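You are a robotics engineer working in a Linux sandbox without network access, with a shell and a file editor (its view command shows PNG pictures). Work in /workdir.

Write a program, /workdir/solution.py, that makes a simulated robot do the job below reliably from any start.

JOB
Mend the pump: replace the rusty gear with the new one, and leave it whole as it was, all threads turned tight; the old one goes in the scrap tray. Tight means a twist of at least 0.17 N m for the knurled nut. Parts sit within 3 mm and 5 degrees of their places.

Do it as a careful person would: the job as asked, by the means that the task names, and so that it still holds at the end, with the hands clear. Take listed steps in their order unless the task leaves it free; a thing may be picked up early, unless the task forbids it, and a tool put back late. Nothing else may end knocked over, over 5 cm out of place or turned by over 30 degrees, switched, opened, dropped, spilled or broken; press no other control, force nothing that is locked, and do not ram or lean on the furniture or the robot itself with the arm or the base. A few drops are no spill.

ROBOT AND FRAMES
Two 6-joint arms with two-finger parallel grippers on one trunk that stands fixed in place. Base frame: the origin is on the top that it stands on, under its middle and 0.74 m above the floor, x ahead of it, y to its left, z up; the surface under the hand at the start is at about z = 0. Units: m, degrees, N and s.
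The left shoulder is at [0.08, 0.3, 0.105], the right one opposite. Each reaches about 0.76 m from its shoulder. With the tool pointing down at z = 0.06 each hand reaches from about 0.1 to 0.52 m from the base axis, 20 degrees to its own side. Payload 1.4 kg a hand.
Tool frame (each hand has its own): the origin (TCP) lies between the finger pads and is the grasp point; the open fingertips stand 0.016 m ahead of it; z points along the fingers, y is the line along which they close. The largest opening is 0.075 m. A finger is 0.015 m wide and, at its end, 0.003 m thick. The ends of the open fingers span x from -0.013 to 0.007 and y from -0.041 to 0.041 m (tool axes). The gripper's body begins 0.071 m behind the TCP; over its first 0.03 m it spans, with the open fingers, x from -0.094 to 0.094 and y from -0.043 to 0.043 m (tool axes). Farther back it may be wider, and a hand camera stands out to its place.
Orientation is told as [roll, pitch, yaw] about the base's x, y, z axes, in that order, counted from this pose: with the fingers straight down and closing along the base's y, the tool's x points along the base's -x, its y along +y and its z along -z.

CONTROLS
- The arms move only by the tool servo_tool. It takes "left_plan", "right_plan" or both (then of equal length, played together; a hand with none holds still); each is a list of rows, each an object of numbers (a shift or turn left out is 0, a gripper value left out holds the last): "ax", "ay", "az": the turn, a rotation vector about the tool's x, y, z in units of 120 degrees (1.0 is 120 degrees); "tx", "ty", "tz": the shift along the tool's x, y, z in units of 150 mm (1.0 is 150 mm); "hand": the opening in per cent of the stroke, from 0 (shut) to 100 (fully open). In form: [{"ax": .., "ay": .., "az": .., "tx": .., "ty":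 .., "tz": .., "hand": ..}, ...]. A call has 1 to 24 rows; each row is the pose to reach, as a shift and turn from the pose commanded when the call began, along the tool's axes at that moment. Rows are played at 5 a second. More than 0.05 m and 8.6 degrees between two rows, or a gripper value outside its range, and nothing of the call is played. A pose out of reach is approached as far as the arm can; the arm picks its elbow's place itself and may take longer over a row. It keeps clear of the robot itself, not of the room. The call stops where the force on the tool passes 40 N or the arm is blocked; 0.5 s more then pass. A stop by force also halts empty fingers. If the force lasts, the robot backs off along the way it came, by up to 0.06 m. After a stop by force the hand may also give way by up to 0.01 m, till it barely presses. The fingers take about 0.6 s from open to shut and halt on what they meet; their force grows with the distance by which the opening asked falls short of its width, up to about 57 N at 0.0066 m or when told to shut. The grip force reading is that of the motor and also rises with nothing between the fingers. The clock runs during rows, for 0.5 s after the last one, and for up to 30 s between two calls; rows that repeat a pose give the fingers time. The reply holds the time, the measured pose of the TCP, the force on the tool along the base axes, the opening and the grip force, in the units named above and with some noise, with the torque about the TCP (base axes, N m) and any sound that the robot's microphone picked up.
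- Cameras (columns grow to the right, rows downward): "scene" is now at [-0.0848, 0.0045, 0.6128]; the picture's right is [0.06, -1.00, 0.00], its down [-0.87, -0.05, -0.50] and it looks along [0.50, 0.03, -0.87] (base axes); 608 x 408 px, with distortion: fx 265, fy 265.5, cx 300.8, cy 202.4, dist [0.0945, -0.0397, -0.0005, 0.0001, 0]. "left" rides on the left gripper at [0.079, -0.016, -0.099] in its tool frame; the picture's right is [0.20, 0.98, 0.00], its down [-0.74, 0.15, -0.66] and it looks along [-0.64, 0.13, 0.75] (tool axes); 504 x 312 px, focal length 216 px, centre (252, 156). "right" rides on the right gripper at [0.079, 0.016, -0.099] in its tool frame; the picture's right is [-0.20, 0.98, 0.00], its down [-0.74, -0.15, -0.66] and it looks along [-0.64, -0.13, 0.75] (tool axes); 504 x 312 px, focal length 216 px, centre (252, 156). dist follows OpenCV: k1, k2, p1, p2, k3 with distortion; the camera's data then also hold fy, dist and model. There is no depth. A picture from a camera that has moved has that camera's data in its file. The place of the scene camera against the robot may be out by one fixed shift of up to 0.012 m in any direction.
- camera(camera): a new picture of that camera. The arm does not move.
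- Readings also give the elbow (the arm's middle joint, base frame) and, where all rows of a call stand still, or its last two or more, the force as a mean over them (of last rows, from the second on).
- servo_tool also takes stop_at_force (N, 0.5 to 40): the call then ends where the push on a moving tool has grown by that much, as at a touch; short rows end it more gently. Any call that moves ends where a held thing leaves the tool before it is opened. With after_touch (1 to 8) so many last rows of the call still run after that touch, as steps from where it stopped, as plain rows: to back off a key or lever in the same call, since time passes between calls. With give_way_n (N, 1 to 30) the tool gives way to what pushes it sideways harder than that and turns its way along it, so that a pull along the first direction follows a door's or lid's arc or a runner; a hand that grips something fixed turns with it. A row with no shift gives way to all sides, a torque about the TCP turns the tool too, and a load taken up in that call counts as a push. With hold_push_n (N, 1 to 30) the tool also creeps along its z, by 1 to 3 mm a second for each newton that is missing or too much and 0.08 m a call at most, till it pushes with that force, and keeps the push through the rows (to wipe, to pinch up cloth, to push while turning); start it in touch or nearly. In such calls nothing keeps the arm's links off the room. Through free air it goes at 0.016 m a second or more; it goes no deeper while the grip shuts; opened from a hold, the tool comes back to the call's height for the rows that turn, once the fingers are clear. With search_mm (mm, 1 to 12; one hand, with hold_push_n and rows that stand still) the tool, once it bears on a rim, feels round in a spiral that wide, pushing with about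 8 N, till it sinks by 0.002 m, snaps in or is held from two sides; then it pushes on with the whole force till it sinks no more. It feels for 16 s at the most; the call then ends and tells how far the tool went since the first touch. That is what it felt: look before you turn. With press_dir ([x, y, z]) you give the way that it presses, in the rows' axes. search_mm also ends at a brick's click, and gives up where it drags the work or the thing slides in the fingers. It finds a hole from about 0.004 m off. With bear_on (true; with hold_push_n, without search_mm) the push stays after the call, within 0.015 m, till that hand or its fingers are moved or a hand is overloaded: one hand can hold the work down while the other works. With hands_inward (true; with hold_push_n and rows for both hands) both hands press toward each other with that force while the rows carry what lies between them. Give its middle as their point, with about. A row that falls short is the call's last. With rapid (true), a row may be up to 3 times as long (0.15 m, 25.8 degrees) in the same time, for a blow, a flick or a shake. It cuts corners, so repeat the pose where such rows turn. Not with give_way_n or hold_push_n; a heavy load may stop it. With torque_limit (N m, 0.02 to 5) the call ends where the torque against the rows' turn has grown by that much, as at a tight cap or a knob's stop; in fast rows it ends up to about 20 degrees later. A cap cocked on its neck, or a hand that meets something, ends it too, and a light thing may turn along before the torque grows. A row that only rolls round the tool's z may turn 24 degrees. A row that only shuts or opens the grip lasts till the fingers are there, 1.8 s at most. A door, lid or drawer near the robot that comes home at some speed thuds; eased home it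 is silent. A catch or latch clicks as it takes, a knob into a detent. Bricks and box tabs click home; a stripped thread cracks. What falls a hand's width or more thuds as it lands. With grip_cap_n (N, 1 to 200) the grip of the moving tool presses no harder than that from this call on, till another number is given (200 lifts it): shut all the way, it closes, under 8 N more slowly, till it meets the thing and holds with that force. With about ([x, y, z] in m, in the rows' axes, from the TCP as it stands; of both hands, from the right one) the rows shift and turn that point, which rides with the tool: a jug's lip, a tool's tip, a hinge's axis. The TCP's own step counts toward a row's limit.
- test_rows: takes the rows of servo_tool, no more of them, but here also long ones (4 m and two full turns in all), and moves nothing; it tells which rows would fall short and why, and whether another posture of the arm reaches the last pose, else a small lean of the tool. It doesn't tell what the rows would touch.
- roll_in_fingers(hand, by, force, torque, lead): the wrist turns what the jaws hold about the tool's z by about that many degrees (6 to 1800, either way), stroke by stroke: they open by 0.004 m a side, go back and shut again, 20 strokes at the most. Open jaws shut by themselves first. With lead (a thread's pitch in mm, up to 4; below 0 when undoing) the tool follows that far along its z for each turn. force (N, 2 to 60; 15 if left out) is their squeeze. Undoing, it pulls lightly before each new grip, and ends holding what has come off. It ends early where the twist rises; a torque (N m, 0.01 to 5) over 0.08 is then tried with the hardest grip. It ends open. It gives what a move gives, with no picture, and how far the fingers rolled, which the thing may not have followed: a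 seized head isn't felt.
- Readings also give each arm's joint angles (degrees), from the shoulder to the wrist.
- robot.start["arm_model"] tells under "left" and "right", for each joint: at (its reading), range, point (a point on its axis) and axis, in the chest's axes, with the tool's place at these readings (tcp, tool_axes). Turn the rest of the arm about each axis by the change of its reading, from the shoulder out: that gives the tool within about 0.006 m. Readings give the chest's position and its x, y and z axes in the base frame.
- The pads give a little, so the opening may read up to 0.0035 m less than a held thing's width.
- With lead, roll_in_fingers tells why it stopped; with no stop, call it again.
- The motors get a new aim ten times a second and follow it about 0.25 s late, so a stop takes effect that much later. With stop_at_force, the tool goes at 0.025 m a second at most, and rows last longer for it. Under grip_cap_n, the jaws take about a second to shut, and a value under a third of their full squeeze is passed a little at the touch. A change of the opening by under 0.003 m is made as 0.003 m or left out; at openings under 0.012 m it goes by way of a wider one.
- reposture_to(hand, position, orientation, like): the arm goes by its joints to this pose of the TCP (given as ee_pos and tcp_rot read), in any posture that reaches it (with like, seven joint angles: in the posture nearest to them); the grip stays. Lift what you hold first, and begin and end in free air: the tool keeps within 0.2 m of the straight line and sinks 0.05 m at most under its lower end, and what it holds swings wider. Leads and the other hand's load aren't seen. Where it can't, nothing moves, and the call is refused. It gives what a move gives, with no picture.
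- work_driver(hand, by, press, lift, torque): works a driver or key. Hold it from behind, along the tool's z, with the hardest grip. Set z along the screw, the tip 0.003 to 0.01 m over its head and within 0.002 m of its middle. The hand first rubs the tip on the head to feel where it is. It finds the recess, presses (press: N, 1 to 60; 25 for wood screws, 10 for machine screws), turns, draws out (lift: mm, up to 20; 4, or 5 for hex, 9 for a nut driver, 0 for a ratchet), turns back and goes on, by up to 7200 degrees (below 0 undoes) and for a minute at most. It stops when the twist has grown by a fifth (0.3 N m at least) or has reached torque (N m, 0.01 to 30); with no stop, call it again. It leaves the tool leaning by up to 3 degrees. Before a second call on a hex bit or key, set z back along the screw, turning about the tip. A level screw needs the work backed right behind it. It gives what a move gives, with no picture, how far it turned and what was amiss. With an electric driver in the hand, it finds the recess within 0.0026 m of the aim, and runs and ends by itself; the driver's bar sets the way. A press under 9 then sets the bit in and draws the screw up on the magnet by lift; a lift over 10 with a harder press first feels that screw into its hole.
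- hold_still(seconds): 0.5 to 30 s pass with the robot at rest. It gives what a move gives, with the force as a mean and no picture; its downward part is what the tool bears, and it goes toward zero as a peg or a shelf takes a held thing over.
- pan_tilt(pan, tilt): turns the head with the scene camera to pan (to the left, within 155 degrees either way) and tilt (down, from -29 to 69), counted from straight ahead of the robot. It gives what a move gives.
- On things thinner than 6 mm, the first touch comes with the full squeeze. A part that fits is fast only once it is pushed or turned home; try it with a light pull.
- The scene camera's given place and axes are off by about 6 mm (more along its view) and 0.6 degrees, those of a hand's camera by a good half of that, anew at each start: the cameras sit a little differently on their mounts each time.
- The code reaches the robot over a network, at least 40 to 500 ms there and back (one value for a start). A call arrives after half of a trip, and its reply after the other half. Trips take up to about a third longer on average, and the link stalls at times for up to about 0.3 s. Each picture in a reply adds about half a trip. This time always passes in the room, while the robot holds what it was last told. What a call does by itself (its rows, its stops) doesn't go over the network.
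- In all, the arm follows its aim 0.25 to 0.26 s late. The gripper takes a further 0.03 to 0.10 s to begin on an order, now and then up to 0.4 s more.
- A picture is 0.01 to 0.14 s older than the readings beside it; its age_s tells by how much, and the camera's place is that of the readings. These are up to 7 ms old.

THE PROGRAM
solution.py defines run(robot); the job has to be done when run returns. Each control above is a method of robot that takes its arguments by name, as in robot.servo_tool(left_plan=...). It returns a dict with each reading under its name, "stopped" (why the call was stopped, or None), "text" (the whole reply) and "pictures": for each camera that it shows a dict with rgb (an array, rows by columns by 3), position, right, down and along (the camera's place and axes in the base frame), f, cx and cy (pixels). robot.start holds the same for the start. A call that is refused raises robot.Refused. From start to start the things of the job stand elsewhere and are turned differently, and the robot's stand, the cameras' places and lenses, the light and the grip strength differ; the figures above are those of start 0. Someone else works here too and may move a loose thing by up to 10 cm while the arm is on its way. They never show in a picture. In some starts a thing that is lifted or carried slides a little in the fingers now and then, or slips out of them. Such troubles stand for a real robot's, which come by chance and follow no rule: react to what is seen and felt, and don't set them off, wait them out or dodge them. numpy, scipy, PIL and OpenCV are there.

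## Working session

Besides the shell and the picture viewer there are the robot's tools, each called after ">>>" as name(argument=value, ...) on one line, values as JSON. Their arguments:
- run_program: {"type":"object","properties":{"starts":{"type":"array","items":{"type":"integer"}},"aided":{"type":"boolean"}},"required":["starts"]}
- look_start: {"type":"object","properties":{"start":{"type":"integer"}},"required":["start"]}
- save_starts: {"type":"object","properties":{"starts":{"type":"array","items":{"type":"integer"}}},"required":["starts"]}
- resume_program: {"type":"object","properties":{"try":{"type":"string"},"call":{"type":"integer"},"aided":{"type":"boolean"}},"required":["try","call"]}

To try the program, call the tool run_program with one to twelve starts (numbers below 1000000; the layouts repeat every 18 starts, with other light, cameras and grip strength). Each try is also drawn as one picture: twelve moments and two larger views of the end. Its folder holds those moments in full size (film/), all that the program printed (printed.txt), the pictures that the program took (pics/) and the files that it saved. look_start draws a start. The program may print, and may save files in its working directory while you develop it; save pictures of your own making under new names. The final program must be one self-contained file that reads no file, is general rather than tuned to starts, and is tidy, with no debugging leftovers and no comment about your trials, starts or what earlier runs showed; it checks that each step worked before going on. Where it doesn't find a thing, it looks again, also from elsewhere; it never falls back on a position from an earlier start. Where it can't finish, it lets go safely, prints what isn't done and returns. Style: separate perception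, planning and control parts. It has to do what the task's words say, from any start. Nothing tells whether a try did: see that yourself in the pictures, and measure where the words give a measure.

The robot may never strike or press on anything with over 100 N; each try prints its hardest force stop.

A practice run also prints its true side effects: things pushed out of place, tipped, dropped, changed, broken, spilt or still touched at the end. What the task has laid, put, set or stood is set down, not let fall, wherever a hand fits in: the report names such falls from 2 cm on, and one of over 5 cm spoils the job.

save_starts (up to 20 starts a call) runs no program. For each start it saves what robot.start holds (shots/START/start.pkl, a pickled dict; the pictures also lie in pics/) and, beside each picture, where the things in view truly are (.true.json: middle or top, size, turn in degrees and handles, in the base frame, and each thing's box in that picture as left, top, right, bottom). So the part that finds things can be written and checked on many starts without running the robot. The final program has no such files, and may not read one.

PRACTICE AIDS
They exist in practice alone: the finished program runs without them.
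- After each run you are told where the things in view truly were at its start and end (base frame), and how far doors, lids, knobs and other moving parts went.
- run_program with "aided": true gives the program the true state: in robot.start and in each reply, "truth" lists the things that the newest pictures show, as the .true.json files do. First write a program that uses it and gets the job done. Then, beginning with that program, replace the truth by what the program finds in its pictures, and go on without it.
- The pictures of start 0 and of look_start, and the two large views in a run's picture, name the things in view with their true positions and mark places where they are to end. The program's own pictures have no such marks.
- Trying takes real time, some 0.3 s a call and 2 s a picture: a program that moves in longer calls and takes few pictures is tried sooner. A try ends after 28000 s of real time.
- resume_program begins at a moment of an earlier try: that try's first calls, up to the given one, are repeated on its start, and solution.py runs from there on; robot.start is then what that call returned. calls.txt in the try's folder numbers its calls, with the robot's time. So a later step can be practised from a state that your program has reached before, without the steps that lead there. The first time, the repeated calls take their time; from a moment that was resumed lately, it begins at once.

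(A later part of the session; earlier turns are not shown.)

>>> resume_program(try="017_start0", call=69, aided=true)

```text
start 0: the program crashed; ended at 356 s after 111 calls; force stops 0; side effects: none; picture: runs/018_start0/film.png
truly, at the start (base frame, m): new gear middle [0.226, -0.095, 0.018], turned 155.0 degrees; brass wear plate middle [0.34, 0.15, 0.049], turned -90.0 degrees; pump cover middle [0.34, 0.15, 0.062], turned -90.0 degrees; knurled nut middle [0.34, 0.2, 0.073], turned -90.0 degrees; knurled nut middle [0.34, 0.1, 0.073], turned -90.0 degrees; drive sprocket middle [0.34, 0.165, 0.079], turned -90.0 degrees; scrap tray top [0.36, -0.16, 0.004], turned -90.0 degrees; ribbed rest middle [0.37, 0.385, 0.009], turned -90.0 degrees; scrap tray middle [0.36, -0.16, 0.015], turned -90.0 degrees; leaflet middle [0.578, 0.244, 0.133], turned -85.0 degrees
truly, at the end (base frame, m): long drive gear middle [0.34, 0.165, 0.056], turned -90.0 degrees; new gear middle [0.34, 0.136, 0.044], turned -143.0 degrees; brass wear plate middle [0.409, 0.385, 0.02], turned -89.0 degrees; pump cover middle [0.327, 0.384, 0.028], turned -90.0 degrees; knurled nut middle [0.235, 0.096, 0.012], turned 69.0 degrees; knurled nut middle [0.176, 0.109, 0.012], turned -81.0 degrees; drive sprocket middle [0.222, 0.155, 0.006], turned -90.0 degrees; rusty gear middle [0.33, -0.144, 0.022], turned -4.0 degrees; scrap tray top [0.36, -0.16, 0.004], turned -90.0 degrees; leaflet middle [0.578, 0.244, 0.133], turned -85.0 degrees; ribbed rest middle [0.37, 0.385, 0.009], turned -90.0 degrees; scrap tray middle [0.36, -0.16, 0.015], turned -90.0 degrees
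Traceback (most recent call last):
  File "solution.py", line 1811, in run
    try: main(rec)
         ~~~~^^^^^
  File "solution.py", line 1855, in main
    play(robot, restore(robot, '017_start0', '5'), 5, 11)
    ~~~~^^^^^^^^^^^^^^^^^^^^^^^^^^^^^^^^^^^^^^^^^^^^^^^^^
  File "solution.py", line 1852, in play
    step()
    ~~~~^^
  File "solution.py", line 1669, in install
    self.confirm_seated(part)
    ~~~~~~~~~~~~~~~~~~~^^^^^^
  File "solution.py", line 1661, in confirm_seated
    raise Trouble(f'the {part.name} is not on its seat')
<run_path>.Trouble: the new gear is not on its seat
```

```bash
cd /workdir; cut -c1-200 $(ls -d runs/* | tail -1)/log.txt | grep -v stroke
```

```text
69 ===== 5 take off the second nut clock 151.3
70 travelled 21 rows [-1.07 -0.97 -1.06 -0.21  0.18  0.14]
71    pump 0.59 [ 0.9  -0.36  1.79 -0.13  0.18 -0.25]
73    settled [-0.6   0.51 -0.79  0.15  0.17  0.14] 0
97 drawn 12.0 10.8 [ 0.6 -0.9 -2.7] 
98 travelled 12 rows [-0.13 -0.85 -0.07 -0.09 -0.2  -0.14]
99    in hand second nut 0.5 [-1.31 -0.05  0.38 -0.01 -0.84  0.01] 0.56 [-2.66  0.13  2.44 -0.08 -1.    0.05]
99    held at [-164.82  -44.     27.28] 1.01 hold [-1.31 -0.05 28.38] T:(235,96,0 y69 t0) (176,110,28 y-81 t1)
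102 lowered [ 0.41  0.3   1.54  0.48 -0.01  0.04] [-1.  -0.4  8.6] -3.5
106    spot second nut 0.68 [176.74 103.71   1.51  -0.8 ] [ 0.18  0.97 -0.43 -0.02  0.01 -0.04] T:(235,96,0 y69 t0) (176,109,0 y-81 t0)
106 CHECKPOINT 6 call 106
106 ===== 6 take off the cover clock 247.6
107 travelled 23 rows [-0.73  0.17  1.21 -0.24  0.12  0.06]
108    pump 0.55 [ 0.53 -0.58  0.18 -0.12  0.18 -0.07]
110    settled [-0.15 -0.22 -0.79 -0.06 -0.1   0.28] 0
111 closed on cover 49.7 56.9
112 drawn 12.0 6.88 [ 0.4  1.3 -6. ] 
113 drawn 24.0 18.17 [-0.6  1.6 -5.9] 
114 drawn 36.0 29.5 [-1.  -0.7 -7. ] 
115 drawn 43.0 36.18 [-1.5  2.  -6.3] 
116 drawn 50.0 42.29 [-0.4 -2.2 -6.3] 
117 travelled 18 rows [ 4.36  0.09  6.72  0.26 -1.39  0.16]
118    in hand cover 0.62 [-0.75  0.1  -0.03 -0.06  0.08  0.22] 0.62 [-0.75  0.1  -0.04 -0.07  0.08  0.22]
118    held at [-25.82 234.49  40.58] 1.15 hold [-4.09  0.12 18.05] T:(316,382,40 y-90 t1)
118    spot ribbed rest 0.48 [372.79 382.98  -1.12  -0.54] [ 9.35  2.   -1.12  0.29  0.1  -0.42] T:(370,385,0 y-90 t0)
120 lowered [-2.79 -0.91  0.09 -0.4   0.96  0.23] [ 2.4 -1.3  5.8] -3.5
124    spot cover 0.7 [329.29 382.85  16.99  -0.27] [-0.26  0.51  0.58  0.36  0.    0.02] T:(327,384,17 y-90 t0)
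124 CHECKPOINT 7 call 124
124 ===== 7 take off the wear plate clock 275.2
125 travelled 9 rows [ 0.06  2.14  0.38  0.64 -0.38 -0.09]
126    pump 0.6 [-0.15 -0.43  0.8  -0.07  0.13 -0.04]
128    settled [-0.    0.26 -0.56  0.39  0.26  0.06] 0
129 closed on wear plate 55.7 56.7
130 drawn 12.0 6.31 [ 1.4  1.5 -4.9] 
131 drawn 24.0 18.4 [ 0.4 -0.4 -3.8] 
132 drawn 36.0 31.13 [ 0.3  0.2 -5.2] 
133 drawn 48.0 42.33 [-2.4  3.7 -6.1] 
134 travelled 19 rows [ 2.76 -1.56  3.55 -0.54 -0.73 -0.01]
135    in hand wear plate 0.7 [-0.72  0.07  1.54 -0.03 -0.48  0.07] 0.72 [-0.86  0.11  1.96 -0.2  -0.82  0.14]
135    held at [ 66.14 238.8   40.45] 0.58 hold [-0.51  0.01 14.8 ] T:(407,387,42 y-90 t0)
135    spot ribbed rest 0.44 [372.84 382.61  -0.16  -0.39] [ 0.05 -0.37  0.96 -0.01  0.01  0.14] T:(370,385,0 y-90 t0)
138 lowered [-0.66 -0.91 -2.56 -0.04  0.32  0.25] [ 3.9 -0.8  8. ] -7.5
142    spot wear plate 0.78 [411.55 382.13  15.37  -0.11] [-0.41  0.39  0.23 -0.06 -0.01  0.01] T:(409,385,17 y-89 t0)
142 CHECKPOINT 8 call 142
142 ===== 8 scrap the rusty gear clock 300.3
143 travelled 17 rows [ 0.99  1.67 -0.5   0.35 -0.23 -0.03]
144    pump 0.62 [-0.18 -0.58  0.15 -0.27 -0.2   0.19]
146    settled [-0.63  0.3  -1.08  0.21  0.23 -0.25] 0
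147 closed on rusty gear 10.8 56.7
148 drawn 12.0 9.21 [-0.6  0.2 -3.8] 
149 drawn 24.0 20.42 [ 0.1  1.7 -2.8] 
150 drawn 36.0 32.33 [ 0.1  0.1 -3.2] 
151 travelled 20 rows [ 1.1  -3.6  -1.5  -0.19  0.07 -0.21]
152    in hand rusty gear 0.45 [-0.17  0.05  0.36 -0.02 -0.74  0.13] 0.47 [-1.3   0.14  1.54 -0.09 -1.8   0.31]
152    held at [  -7.67 -274.72   62.66] 16.4 hold [ 0.83  0.15 38.54] T:(330,-119,53 y-94 t15)
152    spot scrap tray 0.61 [ 359.14 -168.87    0.96   -0.28] [ 5.42 -1.89  0.96 -0.55 -0.22 -0.52] T:(360,-160,0 y-90 t0)
153 travelled 18 rows [-0.52 -2.74  4.97 -0.7  -0.24 -0.  ]
154    in hand rusty gear 0.53 [-0.03  0.1   0.32 -0.07 -0.55 -0.5 ] 0.54 [-0.67  0.21  1.   -0.15 -1.02 -0.53]
154    held at [  -7.67 -298.99   46.93] 10.73 hold [ 0.96  0.19 38.49] T:(332,-144,39 y-4 t10)
154    spot scrap tray 0.54 [ 359.42 -169.34    0.11   -0.03] [ 0.28 -0.47 -0.85 -0.   -0.25  0.25] T:(360,-160,0 y-90 t0)
157 lowered [-1.57  2.16  4.53  0.44  0.24  0.02] [ 4.9 -5.2  3. ] -1.13
160 CHECKPOINT 9 call 160
160 ===== 9 put in the new gear clock 331.1
161 travelled 13 rows [ 0.64 -1.49  0.73  1.08  0.34 -0.09]
162    spot new gear 0.43 [ 224.71 -102.22    1.82   10.09] [-0.94  0.44  1.35 -0.08 -0.05  0.84] T:(226,-95,0 y155 t0)
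164    spot new gear 0.39 [ 224.38 -101.94    2.92   10.35] [-0.33  0.28  1.1  -0.08 -0.02  0.26] T:(226,-95,0 y155 t0)
165    settled [0.68 0.42 0.89 0.02 0.08 0.11] 1
166 at grip [-0.06  1.54 -2.82  0.39  0.2   0.01]
167 closed on new gear 10.6 56.7
169    in hand new gear 0.42 [-0.2   0.27 -0.19 -0.22 -0.7   0.3 ] 0.45 [-0.08  0.22 -1.34 -0.3  -2.17  0.26]
169    held at [-114.8  -248.94   12.8 ] 0.78 hold [ 1.07  0.07 40.11] T:(227,-97,11 y155 t0)
170 travelled 23 rows [-1.94  0.84 -0.04  0.1  -0.06  0.02]
171    in hand new gear 0.38 [-0.23  0.27 -0.21 -0.16 -0.46  0.28] 0.39 [ 0.2   0.23 -1.46 -0.2  -1.35  0.11]
171    held at [  1.92 -15.92  62.05] 0.27 hold [ 1.04  0.07 40.09] T:(341,135,64 y-144 t0)
171    pump 0.63 [-0.19 -0.59  0.62 -0.33 -0.13  0.12]
173    in hand new gear 0.38 [-0.08  0.1  -0.19 -0.06 -0.27  0.5 ] 0.39 [ 0.4   0.07 -1.45 -0.09 -0.96  0.29]
173    held at [  0.16 -15.56  49.86] 0.07 hold [ 1.19 -0.09 40.12] T:(340,136,52 y-144 t1)
173    pump 0.61 [-0.2  -0.85  0.68 -0.38 -0.14  0.12]
173    settled [-0.17  0.33 -0.79 -0.05 -0.08 -0.  ] 0
174    down 40.0 [-0.07 -0.83 13.   -0.01  0.03 -0.04] [0.7 1.4 1.2] 
175    down 31.0 [ 0.74 -1.08  4.36 -0.02  0.06 -0.  ] [ 0.2 -0.1  0.7] 
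176    down 22.0 [ 0.67  0.03 -2.83  0.02 -0.02  0.04] [ 1.6 -1.6  2.4] 
180    pump 0.63 [-0.6  -0.61  0.63 -0.28 -0.1  -0.03]
180    rise new gear -1.34 0.29 0.19 T:(340,136,26 y-143 t0)
```

```bash
cd /workdir && ls -la . src dev && wc -l src/*
```

```text
.:
total 128
drwxr-xr-x  8 agent agent  4096 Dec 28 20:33 .
drwxr-xr-x 22 root  root   4096 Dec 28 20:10 ..
drwxr-xr-x  2 agent agent  4096 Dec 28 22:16 dev
drwxr-xr-x  2 agent agent  4096 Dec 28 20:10 pics
drwxr-xr-x 18 agent agent  4096 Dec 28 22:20 runs
drwxr-xr-x 56 agent agent  4096 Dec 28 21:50 shots
-rw-r--r--  1 agent agent 92495 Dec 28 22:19 solution.py
drwxr-xr-x  2 agent agent  4096 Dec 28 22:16 src
drwxr-xr-x  3 agent agent  4096 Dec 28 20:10 start0

dev:
total 132
drwxr-xr-x 2 agent agent 4096 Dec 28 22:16 .
drwxr-xr-x 8 agent agent 4096 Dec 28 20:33 ..
-rw-r--r-- 1 agent agent 2247 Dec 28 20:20 arm0.py
-rw-r--r-- 1 agent agent 2855 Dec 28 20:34 ba.py
-rw-r--r-- 1 agent agent 2018 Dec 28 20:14 base.py
-rwxr-xr-x 1 agent agent  144 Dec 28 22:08 build.sh
-rw-r--r-- 1 agent agent 4025 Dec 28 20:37 exp1.py
-rw-r--r-- 1 agent agent 1808 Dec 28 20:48 exp2.py
-rw-r--r-- 1 agent agent 1616 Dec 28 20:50 exp3.py
-rw-r--r-- 1 agent agent  877 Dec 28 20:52 exp4.py
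-rw-r--r-- 1 agent agent 1035 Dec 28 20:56 exp5.py
-rw-r--r-- 1 agent agent 1336 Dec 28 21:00 exp6.py
-rw-r--r-- 1 agent agent 1248 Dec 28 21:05 exp7.py
-rw-r--r-- 1 agent agent 1814 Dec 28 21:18 exp8.py
-rw-r--r-- 1 agent agent 3180 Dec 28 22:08 fake.py
-rw-r--r-- 1 agent agent 2028 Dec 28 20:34 fing.py
-rw-r--r-- 1 agent agent 1124 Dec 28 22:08 hooks.py
-rw-r--r-- 1 agent agent 5851 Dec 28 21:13 job0.py
-rw-r--r-- 1 agent agent 1740 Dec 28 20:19 kin.py
-rw-r--r-- 1 agent agent  864 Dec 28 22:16 ld.py
-rw-r--r-- 1 agent agent   75 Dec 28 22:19 m.py
-rw-r--r-- 1 agent agent 1042 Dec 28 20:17 mont.py
-rw-r--r-- 1 agent agent 4644 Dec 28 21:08 partsba.py
-rw-r--r-- 1 agent agent 4368 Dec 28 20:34 pumpba.py
-rw-r--r-- 1 agent agent 2509 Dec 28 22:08 rec.py
-rw-r--r-- 1 agent agent  977 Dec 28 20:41 show.py
-rw-r--r-- 1 agent agent 1675 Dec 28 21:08 stiff.py
-rw-r--r-- 1 agent agent 2116 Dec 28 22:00 t_scene.py
-rw-r--r-- 1 agent agent  821 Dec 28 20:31 util.py
-rw-r--r-- 1 agent agent 1482 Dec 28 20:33 vis.py

src:
total 112
drwxr-xr-x 2 agent agent  4096 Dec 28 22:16 .
drwxr-xr-x 8 agent agent  4096 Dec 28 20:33 ..
-rw-r--r-- 1 agent agent  2666 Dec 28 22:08 a_math.py
-rw-r--r-- 1 agent agent  6987 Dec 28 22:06 b_shapes.py
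-rw-r--r-- 1 agent agent 10354 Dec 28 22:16 c_models.py
-rw-r--r-- 1 agent agent 11267 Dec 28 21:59 d_view.py
-rw-r--r-- 1 agent agent  7349 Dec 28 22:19 d_z_find.py
-rw-r--r-- 1 agent agent  5943 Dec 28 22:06 e_arm.py
-rw-r--r-- 1 agent agent  8601 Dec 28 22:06 f_hand.py
-rw-r--r-- 1 agent agent 10428 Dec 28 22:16 g_plan.py
-rw-r--r-- 1 agent agent 23522 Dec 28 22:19 h_skills.py
-rw-r--r-- 1 agent agent  1670 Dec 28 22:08 i_job.py
  104 src/a_math.py
  143 src/b_shapes.py
  207 src/c_models.py
  201 src/d_view.py
  144 src/d_z_find.py
  129 src/e_arm.py
  179 src/f_hand.py
  181 src/g_plan.py
  462 src/h_skills.py
   37 src/i_job.py
 1787 total
```

```bash
cd /workdir && cat src/a_math.py src/b_shapes.py src/c_models.py
```

```text
import itertools
from functools import cached_property, lru_cache, partial

import cv2
import numpy as np
from scipy.spatial.transform import Rotation

MM = 0.001
DEG = np.pi / 180
UP = np.array([0.0, 0.0, 1.0])


# ======================================================================================
# Poses (4 x 4 matrices)
# ======================================================================================

def pose(position=(0, 0, 0), rotation=None):
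    T = np.eye(4)
    T[:3, 3] = position
    if rotation is not None:
        T[:3, :3] = rotation
    return T


def turn(vector):
    return cv2.Rodrigues(np.asarray(vector, float))[0]


def turn_vector(rotation):
    return Rotation.from_matrix(rotation).as_rotvec()


def spin(angle):
    """Pose that only turns about z."""
    return pose(rotation=turn([0, 0, angle]))


def inv(T):
    return pose(-T[:3, :3].T @ T[:3, 3], T[:3, :3].T)


def apply(T, points):
    return np.asarray(points, float) @ T[:3, :3].T + T[:3, 3]


def twist_pose(twist):
    return pose(twist[:3], turn(twist[3:]))


def gap(A, B):
    """Shift and turn (in the common frame's axes) that lead from pose A to pose B."""
    return np.r_[B[:3, 3] - A[:3, 3], turn_vector(B[:3, :3] @ A[:3, :3].T)]


def moved(T, shift=(0, 0, 0), by=(0, 0, 0)):
    """The pose shifted, and turned about its own origin, in the common frame's axes."""
    return pose(T[:3, 3] + shift, turn(by) @ T[:3, :3])


def yaw_of(T):
    return np.arctan2(T[1, 0] - T[0, 1], T[0, 0] + T[1, 1])


def tilt_of(T):
    return np.arccos(np.clip(T[2, 2], -1, 1))


def level(T, height=None):
    """The pose without its tilt, and at this height if one is given."""
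    return pose([*T[:2, 3], T[2, 3] if height is None else height]) @ spin(yaw_of(T))


def wrap(angle, period=2 * np.pi):
    return (angle + period / 2) % period - period / 2


def norm(vector):
    return float(np.linalg.norm(vector))


def unit(vectors):
    return vectors / np.maximum(np.linalg.norm(vectors, axis=-1, keepdims=True), 1e-12)


TOOL_DOWN = np.diag([-1.0, 1.0, -1.0])


def pointing_down(position, yaw, pitch=0.0):
    """A tool pose with the fingers down, turned about the vertical and pitched about their closing line."""
    return pose(position, turn(UP * yaw) @ TOOL_DOWN @ turn([0, pitch, 0]))


def heading(tool):
    return yaw_of(tool[:3, :3] @ TOOL_DOWN)


def backed(tool, distance):
    return tool @ pose([0, 0, -distance])


def read_pose(reply, side):
    """A hand's pose as its readings give it."""
    turned = Rotation.from_euler('xyz', reply[side + '_tcp_rot'], degrees=True).as_matrix()
    return pose(reply[side + '_ee_pos'], turned @ TOOL_DOWN)


# ======================================================================================
# Perception: shapes made of lofts, whose edges can be looked for in a picture
# ======================================================================================

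def circle(radius, sides=24, centre=(0, 0), phase=0.0):
    angle = phase + np.arange(sides) * 2 * np.pi / sides
    return np.c_[np.cos(angle), np.sin(angle)] * radius + centre


def rounded(discs, steps=4):
    """Convex outline drawn round discs (x, y, radius) that are listed anticlockwise."""
    discs = np.array(discs, float)
    step = np.roll(discs, -1, 0) - discs
    leave = np.arctan2(step[:, 1], step[:, 0]) - np.arccos(-step[:, 2] / np.hypot(step[:, 0], step[:, 1]))
    points = []
    for (x, y, radius), first, last in zip(discs, np.roll(leave, 1), leave):
        angle = first + np.linspace(0, (last - first) % (2 * np.pi), steps + 1)
        points.append(np.c_[x + radius * np.cos(angle), y + radius * np.sin(angle)])
    return np.vstack(points)


def box(half_x, half_y, centre=(0, 0)):
    return np.array([(half_x, -half_y), (half_x, half_y), (-half_x, half_y), (-half_x, -half_y)]) + centre


def toothed(teeth, flank):
    """Outline of a wheel with a tooth on +x; flank lists (radius, half width) from root to tip."""
    flank = np.array(flank, float)
    half = np.arcsin(flank[:, 1] / flank[:, 0])
    angle = (np.arange(teeth)[:, None] * 2 * np.pi / teeth + np.r_[-half, half[::-1]]).ravel()
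    radius = np.tile(np.r_[flank[:, 0], flank[::-1, 0]], teeth)
    return np.c_[np.cos(angle), np.sin(angle)] * radius[:, None]


class Loft:
    """A solid between rings of corners (in mm). `show` names the edges worth looking for:
    t(op), b(ottom), s(ides). A hole only has the rim of its top; `hides` solids block the view."""

    def __init__(self, rings, show='tbs', hides=True, hole=False, weight=1.0):
        self.rings = np.array(rings, float) * MM
        self.show, self.hides, self.hole, self.weight = show, hides and not hole, hole, weight

    def at(self, T):
        return Loft(apply(T, self.rings) / MM, self.show, self.hides, self.hole, self.weight)

    def faces(self):
        low, high = self.rings[:-1], self.rings[1:]
        sides = unit(np.cross(np.roll(high, -1, 1) - low, high - np.roll(low, -1, 1)))
        caps = [unit(np.cross(ring, np.roll(ring, -1, 0)).sum(0)) for ring in self.rings[[0, -1]]]
        return sides, -caps[0], caps[1]

    def planes(self):
        sides, bottom, top = self.faces()
        normals = np.vstack([sides.reshape(-1, 3), bottom, top])
        return np.c_[normals, -(self.rings.reshape(-1, 3) @ normals.T).max(0)]

    def edges(self):
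        """Rows of: both ends, and the normals of the two faces that meet there."""
        sides, bottom, top = self.faces()
        rings, count, rows = self.rings, self.rings.shape[1], []
        for letter, ring, side, cap in (('b', rings[0], sides[0], bottom), ('t', rings[-1], sides[-1], top)):
            if letter in self.show:
                rows.append(np.c_[ring, np.roll(ring, -1, 0), -side if self.hole else side, np.tile(cap, (count, 1))])
        if 's' in self.show:
            rows += [np.c_[rings[k], rings[k + 1], sides[k], np.roll(sides[k], 1, 0)] for k in range(len(sides))]
        return np.vstack(rows) if rows else np.zeros((0, 12))


def prism(outline, bottom, top, **options):
    return Loft([np.c_[outline, np.full(len(outline), z)] for z in (bottom, top)], **options)


def hole(outline, top, **options):
    return prism(outline, top - 1, top, show='t', hole=True, **options)


def pipe(outline, first_x, last_x, **options):
    """A prism along x with an outline in (y, z)."""
    return Loft([np.c_[np.full(len(outline), x), outline] for x in (first_x, last_x)], **options)


class Shape:
    """A rigid body: points along its edges, and the convex solids that hide what is behind them."""

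    def __init__(self, lofts, spacing=1.5 * MM):
        self.lofts = lofts
        edges = [loft.edges() for loft in lofts]
        weight = np.concatenate([np.full(len(rows), loft.weight) for rows, loft in zip(edges, lofts)])
        edges = np.vstack(edges)
        run = edges[:, 3:6] - edges[:, :3]
        length = np.linalg.norm(run, axis=1)
        counts = np.ceil(length / spacing).astype(int)
        owner = np.repeat(np.arange(len(edges)), counts)
        share = np.concatenate([(np.arange(n) + 0.5) / max(n, 1) for n in counts])
        self.points = edges[owner, :3] + run[owner] * share[:, None]
        self.steps = run[owner] / counts[owner, None]
        self.faces = edges[owner, 6:].reshape(-1, 2, 3)
        self.crease = np.einsum('ij,ij->i', self.faces[:, 0], self.faces[:, 1]) < 0.7
        self.weights = weight[owner]
        self.corners = np.vstack([loft.rings.reshape(-1, 3) for loft in lofts])
        self.bounds = self.corners.min(0), self.corners.max(0)
        self.solids = []
        for loft in lofts:
            if loft.hides:
                corners = loft.rings.reshape(-1, 3)
                middle = (corners.min(0) + corners.max(0)) / 2
                self.solids.append((loft.planes(), middle, np.linalg.norm(corners - middle, axis=1).max()))

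    @cached_property
    def skin(self):
        """Points on all of its edges, for keeping clear of other bodies."""
        points = Shape([Loft(loft.rings / MM) for loft in self.lofts if not loft.hole], 4 * MM).points
        return points[np.unique(np.round(points / (3 * MM)), axis=0, return_index=True)[1]]

    def distance(self, points, limit):
        """About how near the points (in the shape's frame) come to its solids, `limit` at most."""
        points = points[((points > self.bounds[0] - max(limit, 0)) & (points < self.bounds[1] + max(limit, 0))).all(1)]
        if not len(points):
            return limit
        for planes, middle, radius in self.solids:
            near = points[((points - middle) ** 2).sum(1) < (radius + max(limit, 0)) ** 2]
            if len(near):
                limit = min(limit, (near @ planes[:, :3].T + planes[:, 3]).max(1).min())
        return limit

    def hides(self, eye, points, grow):
        """Which points (in the shape's frame) can't be seen from the eye, the solids grown by so much."""
        hidden = np.zeros(len(points), bool)
        rays = points - eye
        ways = unit(rays)
        for planes, middle, radius in self.solids:
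            along = ways @ (middle - eye)
            near = np.flatnonzero(~hidden & (norm(middle - eye) ** 2 - along ** 2 < (radius + abs(grow)) ** 2))
            if len(near):
                slope = rays[near] @ planes[:, :3].T
                slope[np.abs(slope) < 1e-12] = 1e-12
                crossing = (grow - planes[:, 3] - planes[:, :3] @ eye) / slope
                enter = np.where(slope < 0, crossing, 0).max(1)
                leave = np.where(slope > 0, crossing, 1).min(1)
                hidden[near] = (enter < np.minimum(leave, 1))
        return hidden


# ======================================================================================
# Perception: the things of the job (mm). A part's frame is at the middle of its underside;
# the pump's frame is on the bench under its middle, y toward the drive shaft.
# ======================================================================================

def lozenge(half_width, shoulder, shoulder_radius, end, end_radius):
    x = half_width - shoulder_radius
    return rounded([(x, -shoulder, shoulder_radius), (x, shoulder, shoulder_radius), (0, end, end_radius),
                    (-x, shoulder, shoulder_radius), (-x, -shoulder, shoulder_radius), (0, -end, end_radius)], 5)


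QUADRANTS = ((1, -1), (1, 1), (-1, 1), (-1, -1))
FOOT_Y = {'left': 0.3, 'right': -0.3}
STUD_Y, SHAFT_Y = 50.0, 15.0
BODY_OUTLINE = lozenge(25.1, 22.6, 19, 50.4, 13)
GEAR_OUTLINE = toothed(10, [(11.3, 2.4), (15, 2.25), (17.8, 0.85)])


def cavity_outline(radius):
    angle = np.linspace(-1, 1, 25)[:-1] * (np.pi - np.arccos(SHAFT_Y / radius))
    half = np.c_[-radius * np.sin(angle), SHAFT_Y + radius * np.cos(angle)]
    return np.vstack([half, -half])


def housing_lofts():
    return [
        prism(rounded([(57 * a, 87.2 * b, 8) for a, b in QUADRANTS]), 0, 6.8),
        *[prism(circle(5.9, 6, (52.3 * a, 82.5 * b), np.pi / 2), 6.8, 10.5, show='t') for a, b in QUADRANTS],
        prism(box(39.9, 33.8), 6.8, 14),
        *[prism(circle(3.9, 6, (33.2 * a, 26.2 * b), np.pi / 2), 14, 16.8, show='t') for a, b in QUADRANTS],
        prism(BODY_OUTLINE, 6.8, 45.7),
        hole(cavity_outline(18.2), 45.7),
        *[prism(circle(3.5, 16, (0, y)), 45.7, 73.2) for y in (STUD_Y, -STUD_Y)],
        prism(circle(5.9, 20, (0, SHAFT_Y)), 45.7, 75.5),
        prism(circle(4.7, 20, (0, SHAFT_Y)), 75.5, 84.3, show='ts'),
        pipe(circle(9, 16, (0, 26.2)), -40.2, 38.2, show='s'),
        pipe(circle(9.05, 6, (0, 26.2)), -48, -40.2),
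        pipe(circle(9.7, 6, (0, 26.2)), 38.2, 44.7),
        pipe(circle(5, 12, (0, 26.2)), 44.7, 59.7)]


def teeth_lofts():
    return [prism(GEAR_OUTLINE, 0, 19.9, show='t', hides=False),
            prism(circle(11.3, 10, phase=np.pi / 10), 0, 19.9, show=''),
            *[prism(GEAR_OUTLINE[6 * k:6 * k + 6], 0, 19.9, show='bs', weight=0.5) for k in range(10)]]


def gear_lofts():
    return [*teeth_lofts(), prism(circle(5.9), 19.9, 33.2)]


def plate_lofts():
    return [prism(lozenge(28.2, 24.8, 7.7, 50.2, 13.3), 0, 4.6),
            *[hole(circle(radius, 20, (0, sign * y)), 4.6)
              for radius, y in ((4.5, STUD_Y), (6.2, SHAFT_Y)) for sign in (1, -1)]]


def cover_lofts():
    return [prism(BODY_OUTLINE, 0, 9.6),
            prism(circle(11.9, 24, (0, SHAFT_Y)), 9.6, 21.5),
            prism(circle(9, 24, (0, -SHAFT_Y)), 9.6, 15.5),
            hole(circle(6, 20, (0, SHAFT_Y)), 21.5),
            *[hole(circle(4.3, 20, (0, y)), 9.6) for y in (STUD_Y, -STUD_Y)]]


def nut_lofts():
    return [prism(circle(8.7), 0, 12.4, show='bs'), prism(circle(12.95, 32), 12.4, 23.9), hole(circle(4.1, 16), 23.9)]


def sprocket_lofts():
    return [prism(circle(10.65), 0, 10.2),
            hole(circle(5, 20), 10.2),
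            prism(toothed(12, [(13.9, 2.6), (17.75, 0.9)]), 3, 6.9, show='t', hides=False),
            prism(circle(14.5, 12), 3, 6.6, show='')]


def rest_lofts():
    return [prism(box(80.2, 55.2), 0, 6.7), *[prism(box(76, 3.8, (0, y)), 6.7, 17) for y in (32.3, -32.3)]]


def tray_lofts():
    walls = [box(75, 1.5, (0, 58.5 * sign)) for sign in (1, -1)] + [box(1.5, 60, (73.5 * sign, 0)) for sign in (1, -1)]
    return [prism(box(75, 60), 0, 30, hides=False), hole(box(72, 57), 30), *[prism(wall, 0, 30, show='') for wall in walls]]


def leaflet_lofts():
    """The leaflet's stand; its frame is at the middle of its front foot, x toward its back."""
    return [Loft([np.c_[box(97, 215, (97, 0)), np.zeros(4)], np.c_[box(5, 215, (130, 0)), np.full(4, 265)]])]


def finger_lofts(sign):
    """A finger whose pad is at y = 0 of the tool frame; sections are (z, back x, front x, inner y, outer y)."""
    sections = [(16, -3.6, 6.3, 0.1, 2.8), (8.65, -10, 6.7, -0.1, 3.9), (-11.15, -27.4, 7.1, 0.7, 7.1),
                (-49.3, -59.6, 8.4, 2.6, 21.7), (-65, -55, 8, 4, 25)]
    rings = []
    for z, back, front, inner, outer in sections:
        low, high = sorted((sign * inner, sign * outer))
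        rings.append([(front, low, z), (front, high, z), (back, high, z), (back, low, z)])
    return [Loft([rings[k + 1], rings[k]], show=show) for k, show in enumerate(('ts', 's', 's', ''))]


def placed(lofts, T):
    return [loft.at(T) for loft in lofts]


@lru_cache(maxsize=64)
def gripper_shape(opening):
    return Shape([*placed(finger_lofts(-1), pose([0, -opening / 2, 0])),
                  *placed(finger_lofts(1), pose([0, opening / 2, 0])),
                  prism(box(52, 68, (-41, 0)), -110, -63, show=''),
                  prism(box(96, 44), -135, -100, show='', hides=False)])


def limb(first, last, radius):
    """A rough round bar between two points (all in m)."""
    run = np.asarray(last) - first
    axis = np.cross(UP, unit(run))
    T = pose(first, turn(unit(axis) * np.arctan2(norm(axis), unit(run)[2])))
    return prism(circle(radius / MM, 8), -0.6 * radius / MM, (norm(run) + 0.6 * radius) / MM).at(T)


def robot_shape(reply, sides):
    """The robot's mast and these arms as far as their grippers, in the base frame."""
    lofts = [prism(circle(55, 8), 0, 60), limb([0, 0, 0.06], [-0.1, 0, 0.4], 0.035)]
    for side in sides:
        y, tool = FOOT_Y[side], read_pose(reply, side)
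        elbow, wrist = reply[side + '_elbow'], apply(tool, [-0.044, 0, -0.2])
        lofts += [prism(box(45, 105, (60, y / MM)), 0, 10), limb([0.06, y, 0], [0.06, y, 0.1], 0.06),
                  limb([0.08, y, 0.105], elbow, 0.045), limb(elbow, wrist, 0.055),
                  limb(wrist, apply(tool, [-0.044, 0, -0.1]), 0.06), prism(box(45, 50, (-25, 0)), -70, 20).at(tool)]
    return Shape(lofts, 20 * MM)


class Thing:
    """`tint` is its (red, yellow) against the bench's wood; it looks the same after a turn by `period`."""

    def __init__(self, name, lofts, tint=(0, 0), period=360 * DEG, spacing=1.5 * MM):
        self.name, self.lofts, self.tint, self.period = name, lofts, np.array(tint), period
        self.shape = Shape(lofts, spacing)
        corners = self.shape.corners
        self.half = np.abs(corners[:, :2]).max(0)
        self.radius, self.height = np.hypot(*corners[:, :2].T).max(), corners[:, 2].max()
        self.middle = np.array([0, 0, self.height / 2])
        self.place = None


class Part(Thing):
    """A part of the pump (mm and degrees). `seat` is its place there, which fits it again after a turn by `key`; it
    enters with its underside at the height `mouth`, the tool best at the heading `approach`. The hand takes it at
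    `grip`, where it is `width` wide: a round part from any side, the others across their length."""

    def __init__(self, name, lofts, tint, period, seat, key, mouth, approach, grip, width):
        super().__init__(name, lofts, tint, period * DEG)
        self.seat, self.key, self.mouth, self.approach = pose(np.array(seat) * MM), key * DEG, mouth * MM, approach * DEG
        self.grip, self.width = np.array(grip) * MM, width * MM
        self.opening, self.snug = (width + 15) * MM, (width + 9) * MM       # on the bench, and in the pump
        self.is_round = period < 90
        self.mounted = False


STEEL, RUST, BRASS, BLUE, RED, TAN = (-0.16, -0.2), (0.2, 0), (0.04, 0.42), (-0.46, -0.5), (0.72, -0.05), (0.02, 0.14)


class Bench:
    """What is known to stand where. A part is mounted in the pump, or has a place, or is in the hand or lost."""

    def __init__(self):
        self.old_gear, self.new_gear = (
            Part(name, gear_lofts(), tint, period=36, seat=(0, -SHAFT_Y, 26), key=36, mouth=46, approach=-36,
                 grip=(0, 0, 37.5), width=12) for name, tint in (('rusty gear', RUST), ('new gear', STEEL)))
        self.plate = Part('wear plate', plate_lofts(), BRASS, period=180, seat=(0, 0, 46), key=180, mouth=86,
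                          approach=-90, grip=(0, 0, 13), width=56.5)
        self.cover = Part('cover', cover_lofts(), BLUE, period=360, seat=(0, 0, 51), key=360, mouth=86,
                          approach=-90, grip=(0, 3, 18), width=50.5)
        self.nuts = [Part(name, nut_lofts(), STEEL, period=0, seat=(0, y, 61), key=15, mouth=73.5, approach=60,
                          grip=(0, 0, 28), width=25.5) for name, y in (('first nut', STUD_Y), ('second nut', -STUD_Y))]
        self.sprocket = Part('sprocket', sprocket_lofts(), STEEL, period=30, seat=(0, SHAFT_Y, 74), key=360, mouth=86,
                             approach=-90, grip=(0, 0, 16), width=34.5)
        self.parts = [self.old_gear, self.new_gear, self.plate, self.cover, *self.nuts, self.sprocket]
        for part in self.parts:
            part.mounted = part is not self.new_gear
        self.shapes = {}
        self.pump = Thing('pump', self.pump_shape().lofts, BLUE)
        self.drive_gear = Thing('drive gear', teeth_lofts(), STEEL, 36 * DEG)
        self.tray = Thing('scrap tray', tray_lofts(), RED, 180 * DEG, 3 * MM)
        self.rest = Thing('ribbed rest', rest_lofts(), TAN, 180 * DEG, 3 * MM)
        self.leaflet = Thing('leaflet', leaflet_lofts(), spacing=20 * MM)
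        self.robot = []

    def pump_shape(self, without=None):
        """The housing with what is mounted on it."""
        parts = [part for part in self.parts[2:] if part.mounted and part is not without]
        key = tuple(part.name for part in parts)
        if key not in self.shapes:
            self.shapes[key] = Shape(housing_lofts() + [loft for part in parts for loft in placed(part.lofts, part.seat)])
        return self.shapes[key]

    def loose_things(self, without=None):
        return [thing for thing in (self.leaflet, self.tray, self.rest, *(p for p in self.parts if not p.mounted))
                if thing.place is not None and thing is not without]

    def bodies(self, without=None):
        """(shape, pose) of everything that is in the way."""
        pump = [] if self.pump.place is None or without is self.pump else [(self.pump_shape(without), self.pump.place)]
        return pump + [(thing.shape, thing.place) for thing in self.loose_things(without)] + self.robot
```

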